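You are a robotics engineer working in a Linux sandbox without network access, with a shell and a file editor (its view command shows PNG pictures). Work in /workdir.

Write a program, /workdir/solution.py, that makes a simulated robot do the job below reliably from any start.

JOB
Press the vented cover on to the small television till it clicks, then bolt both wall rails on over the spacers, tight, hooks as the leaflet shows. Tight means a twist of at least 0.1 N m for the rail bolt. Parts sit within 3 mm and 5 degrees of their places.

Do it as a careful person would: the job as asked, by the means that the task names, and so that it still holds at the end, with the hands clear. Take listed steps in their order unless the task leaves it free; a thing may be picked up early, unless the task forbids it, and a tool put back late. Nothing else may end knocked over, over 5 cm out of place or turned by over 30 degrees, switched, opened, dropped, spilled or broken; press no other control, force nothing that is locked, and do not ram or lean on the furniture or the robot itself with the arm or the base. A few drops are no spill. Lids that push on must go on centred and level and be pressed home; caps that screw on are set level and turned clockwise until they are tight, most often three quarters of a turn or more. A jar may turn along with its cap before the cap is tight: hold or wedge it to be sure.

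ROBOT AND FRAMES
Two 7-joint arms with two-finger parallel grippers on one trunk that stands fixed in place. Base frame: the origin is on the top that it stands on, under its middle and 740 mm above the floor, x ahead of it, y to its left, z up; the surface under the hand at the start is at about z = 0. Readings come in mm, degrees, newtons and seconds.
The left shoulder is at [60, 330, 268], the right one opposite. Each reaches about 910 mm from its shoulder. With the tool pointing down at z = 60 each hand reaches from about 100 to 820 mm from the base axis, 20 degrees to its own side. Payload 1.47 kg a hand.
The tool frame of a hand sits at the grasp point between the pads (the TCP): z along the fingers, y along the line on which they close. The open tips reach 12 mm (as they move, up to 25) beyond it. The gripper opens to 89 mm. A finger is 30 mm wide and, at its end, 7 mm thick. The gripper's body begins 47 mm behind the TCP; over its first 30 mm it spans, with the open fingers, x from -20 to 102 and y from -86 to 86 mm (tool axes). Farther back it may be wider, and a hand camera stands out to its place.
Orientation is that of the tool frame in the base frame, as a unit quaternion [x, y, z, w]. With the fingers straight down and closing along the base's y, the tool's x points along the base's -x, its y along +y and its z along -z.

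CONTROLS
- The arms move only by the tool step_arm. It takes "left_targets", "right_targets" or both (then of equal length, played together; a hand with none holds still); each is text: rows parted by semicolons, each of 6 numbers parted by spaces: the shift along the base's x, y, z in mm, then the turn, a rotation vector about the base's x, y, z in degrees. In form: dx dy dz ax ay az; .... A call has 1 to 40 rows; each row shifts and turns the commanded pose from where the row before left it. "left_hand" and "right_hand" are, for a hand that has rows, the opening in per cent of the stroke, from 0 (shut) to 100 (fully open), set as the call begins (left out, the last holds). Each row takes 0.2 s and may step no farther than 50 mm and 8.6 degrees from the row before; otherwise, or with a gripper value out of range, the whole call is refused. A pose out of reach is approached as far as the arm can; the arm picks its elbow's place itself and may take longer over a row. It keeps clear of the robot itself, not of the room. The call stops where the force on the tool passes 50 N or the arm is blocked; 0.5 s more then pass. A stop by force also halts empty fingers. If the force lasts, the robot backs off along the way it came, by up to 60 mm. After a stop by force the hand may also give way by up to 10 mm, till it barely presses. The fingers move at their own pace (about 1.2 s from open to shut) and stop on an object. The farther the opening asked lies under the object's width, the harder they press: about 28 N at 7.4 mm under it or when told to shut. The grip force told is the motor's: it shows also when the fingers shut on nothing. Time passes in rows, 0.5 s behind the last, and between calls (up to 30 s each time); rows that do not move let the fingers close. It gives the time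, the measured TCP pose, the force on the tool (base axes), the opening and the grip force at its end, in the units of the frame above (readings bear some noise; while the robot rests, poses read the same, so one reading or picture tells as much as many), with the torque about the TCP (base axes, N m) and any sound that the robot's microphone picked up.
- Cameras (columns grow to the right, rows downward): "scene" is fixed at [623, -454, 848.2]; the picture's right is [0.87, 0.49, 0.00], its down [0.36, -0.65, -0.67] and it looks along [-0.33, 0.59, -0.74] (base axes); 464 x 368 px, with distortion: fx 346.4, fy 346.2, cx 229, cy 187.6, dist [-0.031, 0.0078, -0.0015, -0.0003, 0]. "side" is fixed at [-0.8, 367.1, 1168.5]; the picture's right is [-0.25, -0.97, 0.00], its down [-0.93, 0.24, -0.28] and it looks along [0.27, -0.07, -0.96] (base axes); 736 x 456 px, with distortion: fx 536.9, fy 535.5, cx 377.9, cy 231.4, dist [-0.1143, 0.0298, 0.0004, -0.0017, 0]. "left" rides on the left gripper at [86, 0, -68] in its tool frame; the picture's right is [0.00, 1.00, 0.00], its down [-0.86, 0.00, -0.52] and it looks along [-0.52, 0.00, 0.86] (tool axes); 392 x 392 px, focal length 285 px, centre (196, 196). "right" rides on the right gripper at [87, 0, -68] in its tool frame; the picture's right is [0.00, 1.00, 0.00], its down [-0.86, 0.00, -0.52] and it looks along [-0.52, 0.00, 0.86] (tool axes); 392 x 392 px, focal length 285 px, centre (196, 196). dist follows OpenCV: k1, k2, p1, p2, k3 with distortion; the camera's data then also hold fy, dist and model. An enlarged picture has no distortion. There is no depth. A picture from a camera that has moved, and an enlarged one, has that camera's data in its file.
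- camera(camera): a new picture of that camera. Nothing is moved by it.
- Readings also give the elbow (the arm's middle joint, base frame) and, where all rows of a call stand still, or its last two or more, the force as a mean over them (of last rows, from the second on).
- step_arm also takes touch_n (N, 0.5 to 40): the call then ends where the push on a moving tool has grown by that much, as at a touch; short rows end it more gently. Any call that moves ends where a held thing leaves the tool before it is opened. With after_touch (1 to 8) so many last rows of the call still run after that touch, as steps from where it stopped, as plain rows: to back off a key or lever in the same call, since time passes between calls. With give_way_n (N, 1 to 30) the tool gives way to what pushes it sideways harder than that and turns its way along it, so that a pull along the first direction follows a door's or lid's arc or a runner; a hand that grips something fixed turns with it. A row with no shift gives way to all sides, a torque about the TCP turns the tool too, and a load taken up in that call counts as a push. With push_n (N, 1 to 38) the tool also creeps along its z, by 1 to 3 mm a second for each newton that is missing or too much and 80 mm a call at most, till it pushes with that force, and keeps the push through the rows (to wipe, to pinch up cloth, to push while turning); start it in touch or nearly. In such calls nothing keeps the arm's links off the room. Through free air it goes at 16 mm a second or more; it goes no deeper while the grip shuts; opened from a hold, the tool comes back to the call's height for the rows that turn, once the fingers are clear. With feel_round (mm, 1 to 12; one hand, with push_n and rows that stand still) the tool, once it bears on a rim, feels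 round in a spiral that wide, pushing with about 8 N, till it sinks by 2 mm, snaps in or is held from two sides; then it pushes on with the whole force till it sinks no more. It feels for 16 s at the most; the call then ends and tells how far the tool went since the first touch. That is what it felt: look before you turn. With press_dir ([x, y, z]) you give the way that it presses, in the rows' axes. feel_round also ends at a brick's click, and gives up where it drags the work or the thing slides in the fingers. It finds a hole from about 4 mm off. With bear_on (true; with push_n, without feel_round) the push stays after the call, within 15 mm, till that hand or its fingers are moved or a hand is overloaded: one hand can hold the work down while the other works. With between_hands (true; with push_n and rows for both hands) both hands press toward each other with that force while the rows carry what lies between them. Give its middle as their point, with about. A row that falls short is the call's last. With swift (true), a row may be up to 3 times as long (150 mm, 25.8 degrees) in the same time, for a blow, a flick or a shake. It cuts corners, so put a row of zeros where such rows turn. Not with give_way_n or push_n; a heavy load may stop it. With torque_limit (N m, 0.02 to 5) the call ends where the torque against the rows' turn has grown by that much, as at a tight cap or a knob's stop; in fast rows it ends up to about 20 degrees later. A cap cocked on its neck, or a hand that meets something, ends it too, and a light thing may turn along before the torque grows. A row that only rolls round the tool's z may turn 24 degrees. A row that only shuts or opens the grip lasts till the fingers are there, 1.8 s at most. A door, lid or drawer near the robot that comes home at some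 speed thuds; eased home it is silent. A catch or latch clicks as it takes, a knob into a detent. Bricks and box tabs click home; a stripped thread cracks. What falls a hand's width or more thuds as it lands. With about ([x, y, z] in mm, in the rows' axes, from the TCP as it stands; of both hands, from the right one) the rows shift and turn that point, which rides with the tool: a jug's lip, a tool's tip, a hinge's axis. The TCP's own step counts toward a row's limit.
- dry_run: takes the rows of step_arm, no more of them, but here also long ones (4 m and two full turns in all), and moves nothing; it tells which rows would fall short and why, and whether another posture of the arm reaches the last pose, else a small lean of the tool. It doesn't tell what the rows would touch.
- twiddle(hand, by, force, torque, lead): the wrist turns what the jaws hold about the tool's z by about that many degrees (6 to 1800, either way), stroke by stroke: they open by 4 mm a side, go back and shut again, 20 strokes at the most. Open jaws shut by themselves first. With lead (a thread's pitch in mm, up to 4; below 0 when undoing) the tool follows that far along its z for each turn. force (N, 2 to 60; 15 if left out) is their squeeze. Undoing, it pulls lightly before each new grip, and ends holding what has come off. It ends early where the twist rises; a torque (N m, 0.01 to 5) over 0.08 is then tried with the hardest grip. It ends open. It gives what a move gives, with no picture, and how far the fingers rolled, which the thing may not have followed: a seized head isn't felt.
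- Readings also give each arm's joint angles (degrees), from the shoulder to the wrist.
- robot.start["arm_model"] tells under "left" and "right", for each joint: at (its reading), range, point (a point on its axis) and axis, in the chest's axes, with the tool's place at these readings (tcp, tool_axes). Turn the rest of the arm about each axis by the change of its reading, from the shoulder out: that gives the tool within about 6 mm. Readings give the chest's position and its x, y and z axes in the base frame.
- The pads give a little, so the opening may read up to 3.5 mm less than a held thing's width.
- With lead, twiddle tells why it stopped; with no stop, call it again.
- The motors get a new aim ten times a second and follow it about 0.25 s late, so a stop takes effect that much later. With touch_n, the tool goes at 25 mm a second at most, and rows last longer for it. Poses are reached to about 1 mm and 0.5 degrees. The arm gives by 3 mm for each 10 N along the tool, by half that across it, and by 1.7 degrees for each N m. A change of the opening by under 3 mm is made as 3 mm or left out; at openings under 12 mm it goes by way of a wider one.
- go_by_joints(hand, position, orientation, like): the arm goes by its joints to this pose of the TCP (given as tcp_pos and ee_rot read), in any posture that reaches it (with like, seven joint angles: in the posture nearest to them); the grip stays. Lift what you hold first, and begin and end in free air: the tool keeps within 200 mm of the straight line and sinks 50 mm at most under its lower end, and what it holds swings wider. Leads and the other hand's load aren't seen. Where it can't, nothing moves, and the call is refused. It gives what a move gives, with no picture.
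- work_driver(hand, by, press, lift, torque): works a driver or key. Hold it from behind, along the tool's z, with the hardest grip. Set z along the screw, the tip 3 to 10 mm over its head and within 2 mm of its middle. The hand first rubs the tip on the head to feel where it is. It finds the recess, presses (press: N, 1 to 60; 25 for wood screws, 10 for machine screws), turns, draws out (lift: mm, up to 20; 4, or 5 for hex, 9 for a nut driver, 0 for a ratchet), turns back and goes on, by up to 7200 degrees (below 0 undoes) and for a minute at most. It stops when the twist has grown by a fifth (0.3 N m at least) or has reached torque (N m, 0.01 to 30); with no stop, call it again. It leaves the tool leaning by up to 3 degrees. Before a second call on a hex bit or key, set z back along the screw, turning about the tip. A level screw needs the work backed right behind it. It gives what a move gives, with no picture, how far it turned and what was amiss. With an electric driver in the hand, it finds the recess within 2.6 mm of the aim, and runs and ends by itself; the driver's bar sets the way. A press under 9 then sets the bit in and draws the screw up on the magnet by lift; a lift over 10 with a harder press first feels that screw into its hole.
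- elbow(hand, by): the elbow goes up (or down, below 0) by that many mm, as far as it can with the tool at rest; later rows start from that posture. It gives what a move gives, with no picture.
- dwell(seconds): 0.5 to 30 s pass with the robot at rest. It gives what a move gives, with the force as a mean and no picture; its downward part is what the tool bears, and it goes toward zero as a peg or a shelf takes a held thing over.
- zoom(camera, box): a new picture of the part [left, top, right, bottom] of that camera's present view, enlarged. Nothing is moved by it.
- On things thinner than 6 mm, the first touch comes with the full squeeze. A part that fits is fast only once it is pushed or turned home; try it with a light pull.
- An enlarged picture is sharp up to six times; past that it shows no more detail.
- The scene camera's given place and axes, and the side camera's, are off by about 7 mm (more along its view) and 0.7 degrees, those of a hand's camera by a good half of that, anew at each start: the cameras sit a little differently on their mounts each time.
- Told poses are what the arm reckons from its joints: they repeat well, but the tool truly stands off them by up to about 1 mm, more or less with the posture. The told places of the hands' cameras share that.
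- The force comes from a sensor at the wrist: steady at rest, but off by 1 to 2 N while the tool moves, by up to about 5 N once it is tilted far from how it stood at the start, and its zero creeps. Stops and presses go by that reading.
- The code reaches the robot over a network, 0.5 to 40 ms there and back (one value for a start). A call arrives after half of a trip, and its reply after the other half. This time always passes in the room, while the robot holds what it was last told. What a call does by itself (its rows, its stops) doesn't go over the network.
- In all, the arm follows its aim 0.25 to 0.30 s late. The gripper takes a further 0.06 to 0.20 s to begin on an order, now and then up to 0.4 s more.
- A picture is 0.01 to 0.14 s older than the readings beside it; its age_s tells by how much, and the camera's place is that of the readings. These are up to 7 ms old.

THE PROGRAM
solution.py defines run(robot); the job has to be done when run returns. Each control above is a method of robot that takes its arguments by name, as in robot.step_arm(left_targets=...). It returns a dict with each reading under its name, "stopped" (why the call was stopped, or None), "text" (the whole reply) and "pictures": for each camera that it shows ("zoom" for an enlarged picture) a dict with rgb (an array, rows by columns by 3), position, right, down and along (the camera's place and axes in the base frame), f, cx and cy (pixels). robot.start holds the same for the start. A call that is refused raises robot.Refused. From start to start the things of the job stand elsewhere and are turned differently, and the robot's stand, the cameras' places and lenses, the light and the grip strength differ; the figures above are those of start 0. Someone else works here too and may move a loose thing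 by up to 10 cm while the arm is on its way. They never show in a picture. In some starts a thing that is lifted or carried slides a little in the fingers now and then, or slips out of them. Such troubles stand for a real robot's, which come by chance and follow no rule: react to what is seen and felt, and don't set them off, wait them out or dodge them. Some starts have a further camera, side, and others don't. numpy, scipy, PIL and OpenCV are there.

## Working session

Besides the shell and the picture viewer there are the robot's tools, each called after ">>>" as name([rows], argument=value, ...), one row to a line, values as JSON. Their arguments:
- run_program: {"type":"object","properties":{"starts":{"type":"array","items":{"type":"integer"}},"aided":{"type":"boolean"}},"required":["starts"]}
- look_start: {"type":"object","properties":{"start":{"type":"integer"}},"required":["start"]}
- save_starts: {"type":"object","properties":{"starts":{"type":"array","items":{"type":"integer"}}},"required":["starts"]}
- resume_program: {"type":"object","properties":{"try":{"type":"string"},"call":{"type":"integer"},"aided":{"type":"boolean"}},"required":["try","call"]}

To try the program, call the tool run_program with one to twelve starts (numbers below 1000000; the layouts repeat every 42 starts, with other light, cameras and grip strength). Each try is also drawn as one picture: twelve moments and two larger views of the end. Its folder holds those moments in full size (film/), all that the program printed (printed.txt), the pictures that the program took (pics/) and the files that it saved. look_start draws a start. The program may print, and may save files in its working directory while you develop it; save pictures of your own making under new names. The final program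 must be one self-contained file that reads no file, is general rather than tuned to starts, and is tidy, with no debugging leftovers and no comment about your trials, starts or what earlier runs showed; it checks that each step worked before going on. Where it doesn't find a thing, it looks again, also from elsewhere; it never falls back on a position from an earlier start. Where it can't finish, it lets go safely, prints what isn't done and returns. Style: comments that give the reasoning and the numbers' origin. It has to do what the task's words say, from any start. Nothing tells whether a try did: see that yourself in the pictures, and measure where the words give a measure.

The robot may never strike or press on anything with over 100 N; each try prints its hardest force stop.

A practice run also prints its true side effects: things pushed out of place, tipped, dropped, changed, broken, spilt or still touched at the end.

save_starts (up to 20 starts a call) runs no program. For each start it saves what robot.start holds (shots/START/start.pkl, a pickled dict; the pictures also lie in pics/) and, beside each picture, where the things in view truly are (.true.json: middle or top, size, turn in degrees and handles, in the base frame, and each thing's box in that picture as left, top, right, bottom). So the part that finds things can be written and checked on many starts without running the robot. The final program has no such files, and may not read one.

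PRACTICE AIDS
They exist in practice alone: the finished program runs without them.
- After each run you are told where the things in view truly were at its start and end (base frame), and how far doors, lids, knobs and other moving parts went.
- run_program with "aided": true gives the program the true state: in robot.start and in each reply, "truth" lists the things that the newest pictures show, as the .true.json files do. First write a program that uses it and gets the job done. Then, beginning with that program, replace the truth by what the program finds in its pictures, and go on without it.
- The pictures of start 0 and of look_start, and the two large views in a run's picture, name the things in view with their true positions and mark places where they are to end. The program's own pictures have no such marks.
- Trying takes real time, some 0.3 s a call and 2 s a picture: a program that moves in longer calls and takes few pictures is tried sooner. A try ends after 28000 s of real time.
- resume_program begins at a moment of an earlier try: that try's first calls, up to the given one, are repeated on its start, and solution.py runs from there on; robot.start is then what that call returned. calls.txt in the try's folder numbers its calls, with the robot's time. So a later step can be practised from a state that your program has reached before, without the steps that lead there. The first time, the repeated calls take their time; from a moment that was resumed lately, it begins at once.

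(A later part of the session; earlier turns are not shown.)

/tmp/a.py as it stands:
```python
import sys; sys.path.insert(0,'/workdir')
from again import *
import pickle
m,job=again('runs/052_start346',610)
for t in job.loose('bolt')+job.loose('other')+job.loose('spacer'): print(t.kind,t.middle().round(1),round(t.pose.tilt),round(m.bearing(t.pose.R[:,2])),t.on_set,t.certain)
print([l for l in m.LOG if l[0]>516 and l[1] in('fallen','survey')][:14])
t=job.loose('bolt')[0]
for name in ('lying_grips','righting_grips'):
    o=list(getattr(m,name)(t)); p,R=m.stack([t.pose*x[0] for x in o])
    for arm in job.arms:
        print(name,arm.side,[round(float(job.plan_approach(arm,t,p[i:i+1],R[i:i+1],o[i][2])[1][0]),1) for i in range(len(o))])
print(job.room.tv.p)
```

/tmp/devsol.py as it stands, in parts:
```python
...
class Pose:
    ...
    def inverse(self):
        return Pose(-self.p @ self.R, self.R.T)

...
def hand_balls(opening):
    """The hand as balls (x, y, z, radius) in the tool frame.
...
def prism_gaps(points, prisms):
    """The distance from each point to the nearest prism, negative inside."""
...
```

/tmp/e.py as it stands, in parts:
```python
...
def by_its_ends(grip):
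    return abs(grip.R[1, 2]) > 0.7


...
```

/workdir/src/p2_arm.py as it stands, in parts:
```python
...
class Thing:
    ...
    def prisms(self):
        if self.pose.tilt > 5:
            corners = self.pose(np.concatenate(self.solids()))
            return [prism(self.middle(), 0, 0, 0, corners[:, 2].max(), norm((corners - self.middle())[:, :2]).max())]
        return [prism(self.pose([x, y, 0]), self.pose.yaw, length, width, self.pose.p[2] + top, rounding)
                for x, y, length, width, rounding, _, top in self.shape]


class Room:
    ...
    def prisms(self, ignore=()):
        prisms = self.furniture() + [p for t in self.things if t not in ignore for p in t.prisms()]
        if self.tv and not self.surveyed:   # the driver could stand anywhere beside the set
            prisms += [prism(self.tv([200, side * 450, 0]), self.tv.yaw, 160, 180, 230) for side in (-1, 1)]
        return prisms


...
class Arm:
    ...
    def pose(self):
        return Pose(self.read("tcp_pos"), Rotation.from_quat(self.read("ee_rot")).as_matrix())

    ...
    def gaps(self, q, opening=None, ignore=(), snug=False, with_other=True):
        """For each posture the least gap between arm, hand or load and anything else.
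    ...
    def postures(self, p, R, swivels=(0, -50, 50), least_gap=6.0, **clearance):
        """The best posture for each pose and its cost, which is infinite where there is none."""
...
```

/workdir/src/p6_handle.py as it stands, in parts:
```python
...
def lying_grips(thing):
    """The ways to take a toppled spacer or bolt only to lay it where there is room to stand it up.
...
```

```bash
cd /workdir && cat >> /tmp/a.py <<'E'
arm=job.arms[0]
print('R',t.pose.R.round(2).tolist())
for tool,w,op,c in m.lying_grips(t):
    T=t.pose*tool
    if not m.by_its_ends(tool.inverse()): continue
    q,ok=arm.chain.postures(T.p[None],T.R[None])
    hb=m.hand_balls(op); cen=T(hb[:,:3]); g=m.prism_gaps(cen,job.room.prisms([t]))-hb[:,3]
    print(ok,T.R[:,2].round(2),T.R[:,0].round(1),g.min().round(1),g.argmin(),cen[g.argmin()].round(1), arm.gaps(q,opening=op,ignore=[t],snug=True,with_other=False).round(1))
E
python3 /tmp/a.py 2>&1 | tail -13 | cut -c1-200
```

```text
R [[0.0, 1.0, 0.05], [-0.0, 0.05, -1.0], [-1.0, 0.0, 0.0]]
[ True] [-0.    0.11 -0.99] [-1. -0. -0.] -6.2 0 [216.  -43.8   4.3] [-37.3]
[ True] [-0.26  0.09 -0.96] [-1.  -0.1  0.3] 0.7 0 [205.1 -44.3   5. ] [4.1]
[ True] [ 0.25  0.12 -0.96] [-1.  -0.  -0.3] -9.4 0 [226.1 -44.1  11. ] [-56.2]
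[ True] [-0.5   0.07 -0.86] [-0.9 -0.1  0.5] -0.4 0 [206.1 -44.3   5.5] [-2.2]
[ True] [ 0.5   0.12 -0.86] [-0.9  0.  -0.5] -6.1 0 [222.8 -44.9  16.9] [-36.5]
[ True] [-0.71  0.05 -0.7 ] [-0.7 -0.1  0.7] -3.4 32 [230.8 -54.1  44.2] [-18.9]
[ True] [-0.    0.11 -0.99] [1. 0. 0.] -6.2 14 [216.  -43.8   4.3] [-37.3]
[ True] [ 0.25  0.12 -0.96] [1.  0.  0.3] -9.4 14 [226.1 -44.1  11. ] [-56.2]
[ True] [-0.26  0.09 -0.96] [ 1.   0.1 -0.3] 0.7 14 [205.1 -44.3   5. ] [4.1]
[ True] [ 0.5   0.12 -0.86] [ 0.9 -0.   0.5] -6.1 14 [222.8 -44.9  16.9] [-36.5]
[ True] [-0.5   0.07 -0.86] [ 0.9  0.1 -0.5] -11.0 41 [314.8 -22.4  47. ] [-11.]
[ True] [ 0.7   0.11 -0.7 ] [ 0.7 -0.   0.7] -1.5 14 [218.3 -45.6  21.7] [-9.2]
```

```bash
cd /workdir && ls && wc -l src/*
```

```text
again.py
build.sh
fin.py
final.py
final_1010.py
final_1200.py
final_1255.py
inhand.py
kin.py
layouts.pkl
lib0.py
log.py
mont.py
pano.py
pics
plansim.py
railstat.py
rec.py
replay.py
rescan.py
runs
scans.py
shots
showlog.py
solution.py
src
src_bak_0410
src_bak_0630
src_bak_0910
src_bak_1030
src_bak_1230
src_old1
start0
sub.py
summ.py
surv.py
truths.py
v
vis.py
    48 src/dev.py
    37 src/p0_head.py
   227 src/p1_geom.py
   401 src/p2_arm.py
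   274 src/p3_vis.py
   332 src/p4_bench.py
   227 src/p5_scout.py
   441 src/p6_handle.py
   312 src/p7_job.py
    25 src/x_back.py
    45 src/x_collect.py
    19 src/x_drop.py
    29 src/x_dry.py
    26 src/x_fall.py
    19 src/x_late.py
    44 src/x_lie.py
    12 src/x_twist.py
     5 src/x_wall.py
  2523 total
```

```bash
cd /workdir && cat src/p0_head.py src/p1_geom.py
```

```text
"""Fit the vented cover, four spacers, two wall rails and four bolts to a small television.

The order is the leaflet's: cover (pressed till it snaps), spacers, rails with their hooks toward
the top of the set, bolts, and last the electric driver, which then goes back into its block.

All is found with the two hand cameras, which are first calibrated on the television's four brass
bosses. Each part is measured before it is gripped, again in the fingers, and again where it ends.

Units are mm, degrees and newtons. Sizes of parts and furniture were measured in camera pictures;
those of the hand and its limits come from the robot's description. An "agreement" is the share of
a model's outline that lies on an edge in a picture; about half is asked for, as fingers, shadows
and glints may hide the rest. A "cost" only ranks choices, and is 1 for a mild drawback.
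"""
from contextlib import suppress
from dataclasses import dataclass, field, replace
from itertools import product

import cv2
import numpy as np
from scipy import ndimage
from scipy.optimize import least_squares
from scipy.sparse.csgraph import dijkstra
from scipy.spatial.transform import Rotation


class Trouble(Exception):
    """A step did not work; the caller may try it another way."""


class Shifted(Trouble):
    """The set is not where it was measured."""


class Missing(Trouble):
    """A part has been looked for everywhere in vain."""


# ------------------------------------------------------------------------------------ geometry

UP = np.array([0.0, 0.0, 1.0])


def norm(v):
    return np.linalg.norm(v, axis=-1)


def wrap(degrees, period=360.0):
    return (degrees + period / 2) % period - period / 2


def bearing(v):
    return np.degrees(np.arctan2(v[..., 1], v[..., 0]))


def spin(axis, degrees):
    """Rotation matrices about a unit axis, one for each angle."""
    k = np.cross(np.eye(3), axis)
    a = np.radians(np.asarray(degrees, float))[..., None, None]
    return np.eye(3) + np.sin(a) * k + (1 - np.cos(a)) * (k @ k)


def down(yaw, pitch=0.0):
    """Tool axes with the fingers down and the camera looking toward `yaw`.

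    The fingers always close level. A positive pitch raises the camera over them.
    """
    return spin(UP, yaw) @ spin([0, 1, 0], pitch) @ np.diag([-1.0, 1.0, -1.0])


def grid(*axes):
    """All combinations of the given values, one column for each axis."""
    return [a.ravel() for a in np.meshgrid(*axes, indexing="ij")]


@dataclass
class Pose:
    """A place and its axes. Calling it maps points out of its frame; `*` chains two poses."""

    p: np.ndarray
    R: np.ndarray = field(default_factory=lambda: np.eye(3))

    def __post_init__(self):
        self.p = np.array(self.p, float)

    def __call__(self, points):
        return np.asarray(points, float) @ self.R.T + self.p

    def __mul__(self, other):
        return Pose(self(other.p), self.R @ other.R)

    def inverse(self):
        return Pose(-self.p @ self.R, self.R.T)

    def shifted(self, by):
        return Pose(self.p + by, self.R)

    @property
    def yaw(self):
        return float(bearing(self.R[:, 0]))

    @property
    def tilt(self):
        return float(np.degrees(np.arccos(np.clip(self.R[2, 2], -1, 1))))


def nudge(v):
    """A pose from a shift and a rotation vector in degrees."""
    return Pose(v[:3], Rotation.from_rotvec(np.transpose(v[3:6]), degrees=True).as_matrix())


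def level(x, y, z=0.0, yaw=0.0):
    return Pose([x, y, z], spin(UP, yaw))


def match(points, places):
    """The level pose that takes points as near as can be to their places."""
    a, b = points @ [1, 1j, 0], places @ [1, 1j, 0]
    turn = np.angle(np.vdot(a - a.mean(), b - b.mean()))
    shift = b.mean() - a.mean() * np.exp(1j * turn)
    return level(shift.real, shift.imag, 0, np.degrees(turn))


def turn_between(start, end):
    """The rotation vector, in degrees, that takes one set of axes to another."""
    return Rotation.from_matrix(end @ start.T).as_rotvec(degrees=True)


# ---------------------------------------------------------------------------- arm and hand model

STROKE = 88.8           # the opening read with the fingers wide
SHUT = 0.5              # an opening under this has nothing in it
# The hand cameras' nominal mounting in the tool frame; the columns are right, down and along.
CAMERA_PLACE = np.array([86.7, 0.0, -68.2])
CAMERA_AXES = np.array([[0, 1, 0], [-0.856, 0, -0.517], [-0.517, 0, 0.856]]).T
WRIST_REACH = 645.0     # shoulder to wrist is 649 with the elbow straight, where control is poor
JOINT_MARGIN = 4.0      # kept from the joints' ends, for the small moves that follow a planned one


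def finger_reach(opening):
    """How far the tips stand beyond the TCP: 12 open, 25 shut, as they swing on 55 mm links."""
    return np.sqrt(55.0**2 - (35.5 - (STROKE - opening) / 2) ** 2) - 30.0


def hand_balls(opening):
    """The hand as balls (x, y, z, radius) in the tool frame.

    The first 32 are the fingers, 30 wide and 7 thick at their ends. Their links, the gripper's
    body, the camera and the wrist follow.
    """
    tip, half = finger_reach(opening), opening / 2
    balls = [(x, s * (half + 3.5), tip - back, 3.5)
             for s in (-1, 1) for back in (3.5, 10) for x in np.linspace(-11.5, 11.5, 5)]
    balls += [(x, s * (half + 7.5), tip - back, 7)
              for s in (-1, 1) for back in (18, 30) for x in (-8.5, 0, 8.5)]
    for s in (-1, 1):
        balls += [(0, s * (half + 10), tip - 48, 16), (0, s * (half + 22), -48, 20),
                  (0, s * 18, -85, 40), (0, s * 18, -120, 40)]
    balls += [(-25, 0, -105, 28), (*CAMERA_PLACE, 24), (58, 0, -100, 20),
              (0, 0, -170, 50), (0, 0, -215, 55)]
    return np.array(balls)


class Chain:
    """Kinematics of one arm, for many postures at once."""

    def __init__(self, start, side):
        model = start["arm_model"][side]
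        chest = Pose(start["chest position"], np.array(start["chest axes"]).T)
        self.zero = np.array(model["at"])
        self.low, self.high = np.array(model["range"]).T
        self.low[1] = -75.0     # leaning back farther folds the hand on to the shoulder
        self.points = chest(model["point"])
        self.axes = np.array(model["axis"]) @ chest.R.T
        self.axes /= norm(self.axes)[:, None]
        self.tool = chest * Pose(model["tcp"], np.array(model["tool_axes"]).T)
        self.shoulder = self.points[1]

    def forward(self, q):
        """Tool places and axes, and each joint's point and axis."""
        q = np.atleast_2d(q)
        R, t = np.tile(np.eye(3), (len(q), 1, 1)), np.zeros((len(q), 3))
        points, axes = [], []
        for i in range(7):
            points.append(R @ self.points[i] + t)
            axes.append(R @ self.axes[i])
            R = R @ spin(self.axes[i], q[:, i] - self.zero[i])
            t = points[i] - R @ self.points[i]
        return R @ self.tool.p + t, R @ self.tool.R, np.stack(points, 1), np.stack(axes, 1)

    def pose(self, q):
        p, R, _, _ = self.forward(q)
        return Pose(p[0], R[0])

    def solve(self, p, R, q, rounds=25):
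        """Damped least squares from q, the way the arm's own controller moves; (q, reached)."""
        q = np.array(np.atleast_2d(q))
        low, high = self.low + JOINT_MARGIN, self.high - JOINT_MARGIN
        free = np.ones_like(q)
        for _ in range(rounds):
            tcp, axes, points, joints = self.forward(q)
            # 200 mm for a radian weighs a turn like the shift that it gives the wrist.
            miss = np.c_[p - tcp, 100 * np.cross(axes, R, axis=-2).sum(-1)]
            if norm(miss).max() < 0.05:
                break
            J = np.concatenate([np.cross(joints, tcp[:, None] - points), 200 * joints], -1)
            push = np.linalg.solve((J * free[..., None]).mT @ J + 60 * np.eye(6), miss[..., None])
            wish = np.degrees(J @ push)[..., 0]
            step = wish * free
            q = np.clip(q + step * (20 / np.maximum(20, abs(step).max(1)))[:, None], low, high)
            free = np.where((q <= low) & (wish < 0) | (q >= high) & (wish > 0), 0.0, 1.0)
        facing = (axes * R).sum((-1, -2)) > 2.9
        return q, (norm(miss) < 0.5) & facing & (norm(points[:, 4] - self.shoulder) < WRIST_REACH)

    def postures(self, p, R, swivel=0.0):
        """Solve from a plain elbow-up posture that faces each target, the elbow swung aside."""
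        q = np.tile([0.0, -10.0, swivel, 120.0, 0.0, 70.0, 0.0], (len(p), 1))
        wrist = p - 150 * R[..., 2]
        ahead = self.forward(q[0])[0][0] - self.shoulder
        q[:, 0] = wrap(bearing(wrist - self.shoulder) - bearing(ahead)) * self.axes[0, 2]
        _, axes, _, joints = self.forward(q)
        roll = np.arctan2((np.cross(axes[..., 1], R[..., 1]) * joints[:, 6]).sum(-1),
                          (axes[..., 1] * R[..., 1]).sum(-1))
        q[:, 6] = np.degrees(roll)
        return self.solve(p, R, q)

    def strain(self, q):
        """A cost that grows near the joints' ends, with a twisted arm and at full stretch."""
        room = np.minimum(q - self.low, self.high - q)
        stretch = norm(self.forward(q)[2][:, 4] - self.shoulder)
        return ((np.maximum(0, 18 - room) ** 2).sum(-1) / 100 + abs(q[:, [2, 4]]).sum(-1) / 80
                + np.maximum(0, stretch - WRIST_REACH + 30) / 15)

    def balls(self, q, hand):
        """Centres and radii of the balls that stand for the hand and, last six, the links."""
        tcp, axes, points, _ = self.forward(q)
        shoulder, elbow, wrist = points[:, 1], points[:, 3], points[:, 4]
        links = [(2 * shoulder + elbow) / 3, (shoulder + 2 * elbow) / 3, elbow,
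                 (2 * elbow + wrist) / 3, (elbow + 2 * wrist) / 3, wrist]
        centres = np.concatenate([hand[:, :3] @ axes.mT + tcp[:, None], np.stack(links, 1)], 1)
        return centres, np.r_[hand[:, 3], 80, 80, 115, 75, 70, 90]


def prism(centre, yaw, half_x, half_y, top, rounding=0.0):
    """An obstacle that stands on the table: a box, or with `rounding` a cylinder."""
    return [centre[0], centre[1], yaw, half_x, half_y, rounding, top]


def prism_gaps(points, prisms):
    """The distance from each point to the nearest prism, negative inside."""
    x, y, yaw, half_x, half_y, rounding, top = np.array(prisms, np.float32).T
    px, py, pz = np.moveaxis(points.astype(np.float32), -1, 0)[..., None]
    c, s = np.cos(np.radians(yaw)), np.sin(np.radians(yaw))
    u = abs((px - x) * c + (py - y) * s) - half_x
    v = abs((py - y) * c - (px - x) * s) - half_y
    aside = np.hypot(np.maximum(u, 0), np.maximum(v, 0)) + np.minimum(np.maximum(u, v), 0) - rounding
    above = pz - top
    outside = np.hypot(np.maximum(aside, 0), np.maximum(above, 0))
    return (outside + np.minimum(np.maximum(aside, above), 0)).min(-1)


def ball_gaps(points, balls):
    return (norm(points[..., None, :] - balls[:, :3]) - balls[:, 3]).min(-1)
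```

```bash
cd /workdir && cat src/p2_arm.py
```

```text
# ----------------------------------------------------------------------------------- the things

# Each kind as solids (x, y, half length, half width, rounding, bottom, top) in its own frame, whose
# origin is the middle of its underside. x runs from the cover's label to its vents, along a rail
# to its hook and along the blocks. The driver's origin is its tip.
SHAPES = {
    "cover": [(0, 0, 80, 85, 0, 0, 23), (5, 0, 35, 18, 0, 23, 39)],
    "spacer": [(0, 0, 0, 0, 8, 0, 14)],
    "rail": [(0, 0, 100, 16.9, 0, 0, 2), (0, -16, 99.9, 1, 0, 0.1, 12), (0, 16, 99.9, 1, 0, 0.1, 12),
             (90, 0, 10, 15, 0, 24, 26), (99, 0, 0.9, 14.9, 0, 1, 25)],
    "bolt": [(0, 0, 0, 0, 3, 0, 22), (0, 0, 0, 0, 5.5, 22, 26)],
    "driver": [(0, 0, 21, 21, 0, 90, 220), (0, 0, 8, 34, 0, 95, 110), (0, 0, 0, 0, 4, 0, 90)],
    "tool block": [(0, 0, 53, 35, 0, 0, 70)],
    "bolt block": [(0, 0, 68, 16, 0, 0, 18)],
}
BOSS_TOP = 55.0         # the set's four threaded bosses stand in the usual 100 mm square
BOSSES = np.array([[-50, -50, 0], [50, -50, 0], [-50, 50, 0], [50, 50, 0]], float)
DRIVER_TOP = 226.0      # as it stands in its block, its tip 6 mm over the bench
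TRANSIT_GAP = 20.0      # on the way: the arm's model is good to 6 mm, a part's place to about 10
STILL = np.zeros(6)


@dataclass(eq=False)
class Thing:
    """A part, a tool or an obstacle, where it was last seen or left."""

    kind: str
    pose: Pose
    shape: list = None
    fitted: bool = False
    certain: bool = False                           # told by a close-up, which outranks wide views
    on_set: bool = False                            # fallen on to the set or its mat
    votes: int = 0                                  # signs seen that a rail's hook is at this end

    def __post_init__(self):
        self.shape = self.shape or SHAPES[self.kind]

    @property
    def small(self):
        return self.kind in ("spacer", "bolt")

    @property
    def toppled(self):
        return self.pose.tilt > 45

    def solids(self, count=24):
        """The corners of each of its convex solids, in its own frame."""
        a = (np.arange(count) + 0.5) * 2 * np.pi / count
        round_ = np.c_[np.cos(a), np.sin(a)]
        return [np.unique([(*p, z) for p in np.sign(round_) * (length, width) + rounding * round_ + (x, y)
                           for z in (bottom, top)], axis=0)
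                for x, y, length, width, rounding, bottom, top in self.shape]

    def points(self):
        """Its corners and the points half way between them, close enough to test for a collision."""
        return np.concatenate([np.unique((s[:, None] + s).reshape(-1, 3) / 2, axis=0) for s in self.solids(4)])

    def middle(self):
        return self.pose([0, 0, max(solid[-1] for solid in self.shape) / 2])

    def prisms(self):
        if self.pose.tilt > 5:
            corners = self.pose(np.concatenate(self.solids()))
            return [prism(self.middle(), 0, 0, 0, corners[:, 2].max(), norm((corners - self.middle())[:, :2]).max())]
        return [prism(self.pose([x, y, 0]), self.pose.yaw, length, width, self.pose.p[2] + top, rounding)
                for x, y, length, width, rounding, _, top in self.shape]


class Room:
    """What the arms have to keep clear of."""

    def __init__(self):
        self.tv = None      # on the table under the middle of the bosses, x toward the set's top
        self.things = []
        self.surveyed = False
        # The mast between the arms leans back from a clamp at the origin and carries a camera.
        self.mast = np.array([(-0.25 * (z - 120), 0, z, 25) for z in range(120, 760, 40)]
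                             + [(-150, 0, 800, 110)])

    def furniture(self):
        prisms = [prism((0, 0), 0, 0, 0, 50, 57), prism((0, 0), 0, 0, 0, 130, 40)]     # the clamp
        if self.tv is None:     # the driver or the leaflet could be anywhere ahead
            return prisms + [prism((600, 0), 0, 200, 900, 270)]
        # (x, y, half depth, half width, top) from the set: its mat, its rim, back and bay, the
        # leaflet leaning back in four steps, the wall behind the bench and the shelf to its left.
        boxes = [(10, 0, 150, 240, 7), (7, 0, 136, 217, 22), (9, 0, 120, 202, 34), (0, 0, 84, 88, BOSS_TOP)]
        boxes += [(210 + 48 * i, 0, 26, 215, 67 * (i + 1)) for i in range(4)]
        boxes += [(500, 0, 100, 2000, 2000), (-400, 940, 410, 250, 2000)]
        return prisms + [prism(self.tv([x, y, 0]), self.tv.yaw, a, b, top) for x, y, a, b, top in boxes]

    def on_bench(self, points, margin=0.0):
        """Which of these points are over the bench top, which is 1210 mm wide, the set midway."""
        x, y, _ = np.moveaxis(self.tv.inverse()(points), -1, 0)
        return (abs(y) < 605 - margin) & (x < 360 - margin) & (points[..., 0] > -40 + margin)

    def prisms(self, ignore=()):
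        prisms = self.furniture() + [p for t in self.things if t not in ignore for p in t.prisms()]
        if self.tv and not self.surveyed:   # the driver could stand anywhere beside the set
            prisms += [prism(self.tv([200, side * 450, 0]), self.tv.yaw, 160, 180, 230) for side in (-1, 1)]
        return prisms


# ------------------------------------------------------------------------------------- the arms

class Link:
    """Passes calls to the robot and keeps its newest readings."""

    def __init__(self, robot):
        self.robot = robot
        self.readings = dict(robot.start)

    def __call__(self, control, **arguments):
        try:
            reply = getattr(self.robot, control)(**arguments)
        except self.robot.Refused as refusal:
            raise Trouble(f"{control} was refused: {refusal}") from refusal
        self.readings.update(reply)
        return reply


class Arm:
    """One arm with its hand and camera: what it may touch, its moves and its pictures."""

    def __init__(self, link, side, room):
        self.link, self.side, self.room = link, side, room
        self.chain = Chain(link.robot.start, side)
        self.base = self.chain.shoulder * [1, 1, 0]
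        self.other = None
        self.aim = self.pose            # the commanded pose, from which rows count
        self.camera_error = np.zeros(6)
        self.held = None                # the thing in the fingers
        self.grip = None                # and its pose in the tool frame
        self.width = None               # the opening with which it was taken
        self.home = None                # and where it was taken from
        self.parked = False

    def read(self, name):
        return np.array(self.link.readings[f"{self.side}_{name}"], float)

    @property
    def pose(self):
        return Pose(self.read("tcp_pos"), Rotation.from_quat(self.read("ee_rot")).as_matrix())

    @property
    def q(self):
        return self.read("joint angles")

    @property
    def opening(self):
        return float(self.read("opening"))

    @property
    def load(self):
        """Where the held thing is."""
        return self.pose * self.grip

    def fingertips(self):
        """The height of the fingers' lowest point."""
        fingers = hand_balls(self.opening)[:32]
        return (self.pose(fingers[:, :3])[:, 2] - fingers[:, 3]).min()

    # Clearance and routes

    def column(self):
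        """The post that carries the shoulder, and its flange on the bench."""
        return [prism(self.base, 0, 0, 0, 14, 64), prism(self.base, 0, 0, 0, 230, 47)]

    def body(self):
        """The whole arm as balls, where it is now."""
        centres, radii = self.chain.balls(self.q, hand_balls(self.opening)[32:])
        return np.c_[centres[0], radii + 25]

    def gaps(self, q, opening=None, ignore=(), snug=False, with_other=True):
        """For each posture the least gap between arm, hand or load and anything else.

        With `snug` the hand is at work: its load may touch, and the fingers' gaps count sixfold.
        """
        hand = hand_balls(self.opening if opening is None else opening)
        if self.held and not snug:
            corners = self.grip(self.held.points())
            hand = np.r_[hand, np.c_[corners, np.zeros(len(corners))]]
        centres, radii = self.chain.balls(q, hand)
        prisms = self.room.prisms([self.held, *ignore]) + self.other.column()
        gap = prism_gaps(centres, prisms)
        # The robot refuses ways that come near the other shoulder and the arm folded over it.
        far = np.r_[self.room.mast, [(*(self.other.chain.shoulder + z * UP), 170) for z in (0, 120, 240)]]
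        far = np.r_[far, self.other.body()] if with_other else far
        gap[:, 32:] = np.minimum(gap[:, 32:], ball_gaps(centres[:, 32:], far))
        gap[:, 32:] = np.minimum(gap[:, 32:], centres[:, 32:, 2])
        own = np.minimum(prism_gaps(centres[:, :-6], self.column()),
                         norm(centres[:, :-6] - self.chain.shoulder) - 85)
        own[:, 32:] -= 14       # the robot keeps its camera some 20 mm off its own body
        # Its fingers it keeps 78 mm off the column's axis, which begins 55 mm over the bench.
        axis = self.base + np.clip(centres[:, :32, 2:], 55, 268) * UP
        own[:, :32] = np.minimum(own[:, :32], norm(centres[:, :32] - axis) - 78)
        gap[:, :-6] = np.minimum(gap[:, :-6], own)
        gap -= radii
        gap[:, :32] *= 6 if snug else 1
        return gap.min(1)

    def postures(self, p, R, swivels=(0, -50, 50), least_gap=6.0, **clearance):
        """The best posture for each pose and its cost, which is infinite where there is none."""
        best, costs = np.zeros((len(p), 7)), np.full(len(p), np.inf)
        for swivel in swivels:
            pending = np.flatnonzero(costs > 1.0)
            if not len(pending):
                break
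            q, reached = self.chain.postures(p[pending], R[pending], swivel)
            pending, q = pending[reached], q[reached]
            if len(pending):
                gap = self.gaps(q, with_other=False, **clearance)
                cost = np.where(gap > least_gap, self.chain.strain(q) + np.maximum(0, 30 - gap) / 10, np.inf)
                better = cost < costs[pending]
                best[pending[better]], costs[pending[better]] = q[better], cost[better]
        return best, costs

    def is_free(self, start, end, need):
        steps = int(abs(end - start).max() / 2.5) + 2       # some 20 mm apart at the hand
        return self.gaps(np.linspace(start, end, steps)).min() >= need

    def waypoints(self, ends):
        """Postures by which to get round things: over and beside both ends, and high up between them."""
        tcp, axes, _, _ = self.chain.forward(ends)
        end, rise, turn, aside = grid([0, 1], [50, 120, 220], range(0, 360, 60), [0, 70])
        shifts = spin(UP, bearing(tcp[end] - self.base) + turn)[..., 0] * aside[:, None] + rise[:, None] * UP
        near, reached = self.chain.solve(tcp[end] + shifts, axes[end], ends[end])
        share, j2, j4 = grid(np.linspace(0, 1, 4), [-45, -20, 5], [100, 125, 145])
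        between = ends[0] + share[:, None] * (ends[1] - ends[0])
        between[:, 1:6] = np.c_[j2, 0 * j2, j4, 0 * j2, 180 - j4 - j2]   # fingers down
        return np.unique(np.r_[near[reached], between], axis=0)

    def route(self, goal, gap):
        """Postures that lead to `goal` and keep `gap` mm from everything, or None."""
        ends = np.array([self.q, goal])
        needs = np.minimum(gap, self.gaps(ends) - 2)
        if self.is_free(*ends, needs.min()):
            return [goal]
        nodes = self.waypoints(ends)
        nodes = np.r_[ends, nodes[self.gaps(nodes) > gap]]
        needs = np.r_[needs, np.full(len(nodes) - 2, gap)]
        lengths = norm((nodes[:, None] - nodes) * [1, 1.5, 1, 1, 0.6, 0.6, 0.2]) + 20
        lengths[0, 1] = lengths[1, 0] = np.inf
        free = set()
        for _ in range(300):    # only the legs of the shortest way are tested; a blocked one is struck out
            distance, before = dijkstra(lengths, indices=1, return_predecessors=True)
            if np.isinf(distance[0]):
                break
            path = [0]
            while path[-1] != 1:
                path.append(before[path[-1]])
            for a, b in zip(path, path[1:]):
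                if (a, b) not in free and not self.is_free(nodes[a], nodes[b], min(needs[[a, b]])):
                    lengths[a, b] = lengths[b, a] = np.inf
                    break
                free.add((a, b))
            else:
                return list(nodes[path[1:]])
        return None

    # Moves

    def travel(self, goal):
        """Go to a posture through free air, in pieces short enough to stay on the checked line."""
        self.parked = False
        route = self.route(goal, TRANSIT_GAP) or self.route(goal, 8)    # the last resort of a hemmed-in arm
        if not route:
            raise Trouble(f"the {self.side} arm has no free way")
        for waypoint in route:
            pieces = int(abs(waypoint - self.q)[:6].max() / 60) + 1
            for q in np.linspace(self.q, waypoint, pieces + 1)[1:]:
                self.swing(q)

    def swing(self, q, halvings=3):
        """Go to a posture along the straight line in joint space.

        Close to its own body the robot may refuse a way that it will go in shorter pieces, or
        else by rows, which over an eighth of the way hardly leave that line.
        """
        pose = self.chain.pose(q)
        try:
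            reply = self.link("go_by_joints", hand=self.side, position=pose.p.tolist(), like=q.tolist(),
                              orientation=Rotation.from_matrix(pose.R).as_quat().tolist())
            self.aim = self.pose if reply["stopped"] else pose
        except Trouble:
            note("refused", halvings, self.q, q.round(1))
            if halvings:
                self.swing((self.q + q) / 2, halvings - 1)
                return self.swing(q, halvings - 1)
            if not self.can_move(pose):
                raise
            reply = self.move(pose)
        if reply["stopped"]:
            raise Trouble(f"the {self.side} arm was stopped: {reply['stopped']}")

    def targets(self, rows):
        return {f"{self.side}_targets": ";".join(" ".join(f"{v:.3f}" for v in row) for row in rows)}

    def step(self, rows, opening=None, **options):
        """Play rows of step_arm and keep track of the commanded pose."""
        self.parked = False
        if opening is not None:
            options[f"{self.side}_hand"] = float(np.clip(100 * opening / STROKE, 0, 100))
        reply = self.link("step_arm", **self.targets(rows), **options)
        total = np.sum(rows, 0)
        self.aim = Pose(self.aim.p + total[:3], nudge(total).R @ self.aim.R)
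        if reply["stopped"] or "push_n" in options or "out of reach" in reply["text"]:
            self.aim = self.pose
        return reply

    def rows_to(self, target, stride):
        """Equal rows to a pose, within step_arm's limits of 40 rows and 8.6 degrees a row."""
        whole = np.r_[target.p - self.aim.p, turn_between(self.aim.R, target.R)]
        count = int(min(38, max(norm(whole[:3]) / stride, norm(whole[3:]) / 8) + 1))
        return [whole / count] * count

    def can_move(self, target):
        return "would fall short" not in self.link("dry_run", **self.targets(self.rows_to(target, 15)))["text"]

    def move(self, target, stride=35.0, **options):
        """Go straight to a pose, by `stride` mm a row at most, and come to rest there."""
        return self.step(self.rows_to(target, stride) + [STILL], **options)

    def settle(self, target, within=0.4):
        """Go to a pose and trim what friction in the joints leaves, which is up to 0.7 mm."""
        self.move(target)
        for gain in (0.8, 0.6, 0.4, 0.4):
            miss = target.p - self.pose.p
            if norm(miss[:2]) < within and abs(miss[2]) < 1.5:
                return
            self.move(self.aim.shifted(gain * miss))
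        if norm(target.p - self.pose.p) > 2:
            raise Trouble(f"the {self.side} hand does not get to its place")

    def rise(self, height, **options):
        return self.move(self.aim.shifted(height * UP), **options)

    def press(self, force, **options):
        return self.step([STILL] * 4, push_n=force, press_dir=[0, 0, -1], **options)

    def set_opening(self, opening):
        return self.step([STILL], opening)

    def put_down(self):
        """Lower whatever is in the fingers straight down till it touches, and let go of it there."""
        self.rise(2 - self.fingertips(), stride=2, touch_n=3)
        self.held = None
        self.set_opening(self.opening + 8)
        self.rise(40, stride=10)
        self.aim = self.pose

    def park(self):
        """Fold the arm up high, turned as far from the middle of the bench as the shelf allows."""
        if self.parked:
            return
        turns = np.array([75.0, 50, 25, 0]) * np.sign(self.base[1])
        if self.room.tv is None and self.side == "left":
            turns = turns[-1:]      # the shelf's place is not known yet
        q, costs = self.postures(self.base + spin(UP, turns) @ [250, 0, 450], down(turns + 180), [0])
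        self.travel(q[np.argmin(costs - abs(turns) / 100)])
        self.parked = True

    # Pictures

    def camera(self, tool=None):
        """The camera's pose (x right, y down, z along its view) for a tool pose."""
        return (tool or self.pose) * Pose(CAMERA_PLACE, CAMERA_AXES) * nudge(self.camera_error)

    def picture(self, box):
        data = self.link("zoom", camera=self.side, box=[int(v) for v in box])["pictures"]["zoom"]
        # The picture's axes are told to more digits than the tool's quaternion.
        u, _, vt = np.linalg.svd(np.array([data["right"], data["down"], data["along"]]).T @ CAMERA_AXES.T)
        tool = Pose(self.read("tcp_pos"), u @ vt)
        centre = np.array([data["cx"], data["cy"]]) - 0.5       # told for pixel corners
        return Shot(data["rgb"].astype(np.float32), data["f"], centre, tool, self.camera(tool), self.opening)

    def look(self, target, width):
        """An enlarged picture of about `width` mm round a point."""
        x, y, depth = self.camera().inverse()(target)
        half = int(np.clip(FOCAL * width / depth / 2, 33, PICTURE / 2))     # sharp up to six times
        corner = np.clip(np.round(FOCAL * np.array([x, y]) / depth + PICTURE / 2 - half), 0, PICTURE - 2 * half)
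        return self.picture([*corner, *(corner + 2 * half)])

    def panorama(self):
        """The whole view at twice the resolution, put together from its quarters."""
        if not self.held and self.opening < 80:
            self.set_opening(STROKE)
        half = PICTURE // 2
        shots = [self.picture([x, y, x + half, y + half]) for y in (0, half) for x in (0, half)]
        # Each quarter has an exposure of its own, so match them along their seams.
        a, b, c, d = (shot.rgb for shot in shots)
        upper = np.hstack([a, b * a[:, -2:].sum() / b[:, :2].sum()])
        lower = np.hstack([c, d * c[:, -2:].sum() / d[:, :2].sum()])
        return replace(shots[0], rgb=np.vstack([upper, lower * upper[-2:].sum() / lower[:2].sum()]))


def viewpoints(target, distance, yaw, pitch):
    """Tool places and axes from which the camera looks at a point."""
    R = down(yaw, pitch)
    return target - R @ CAMERA_PLACE - (R @ CAMERA_AXES[:, 2]) * np.asarray(distance)[..., None], R
```

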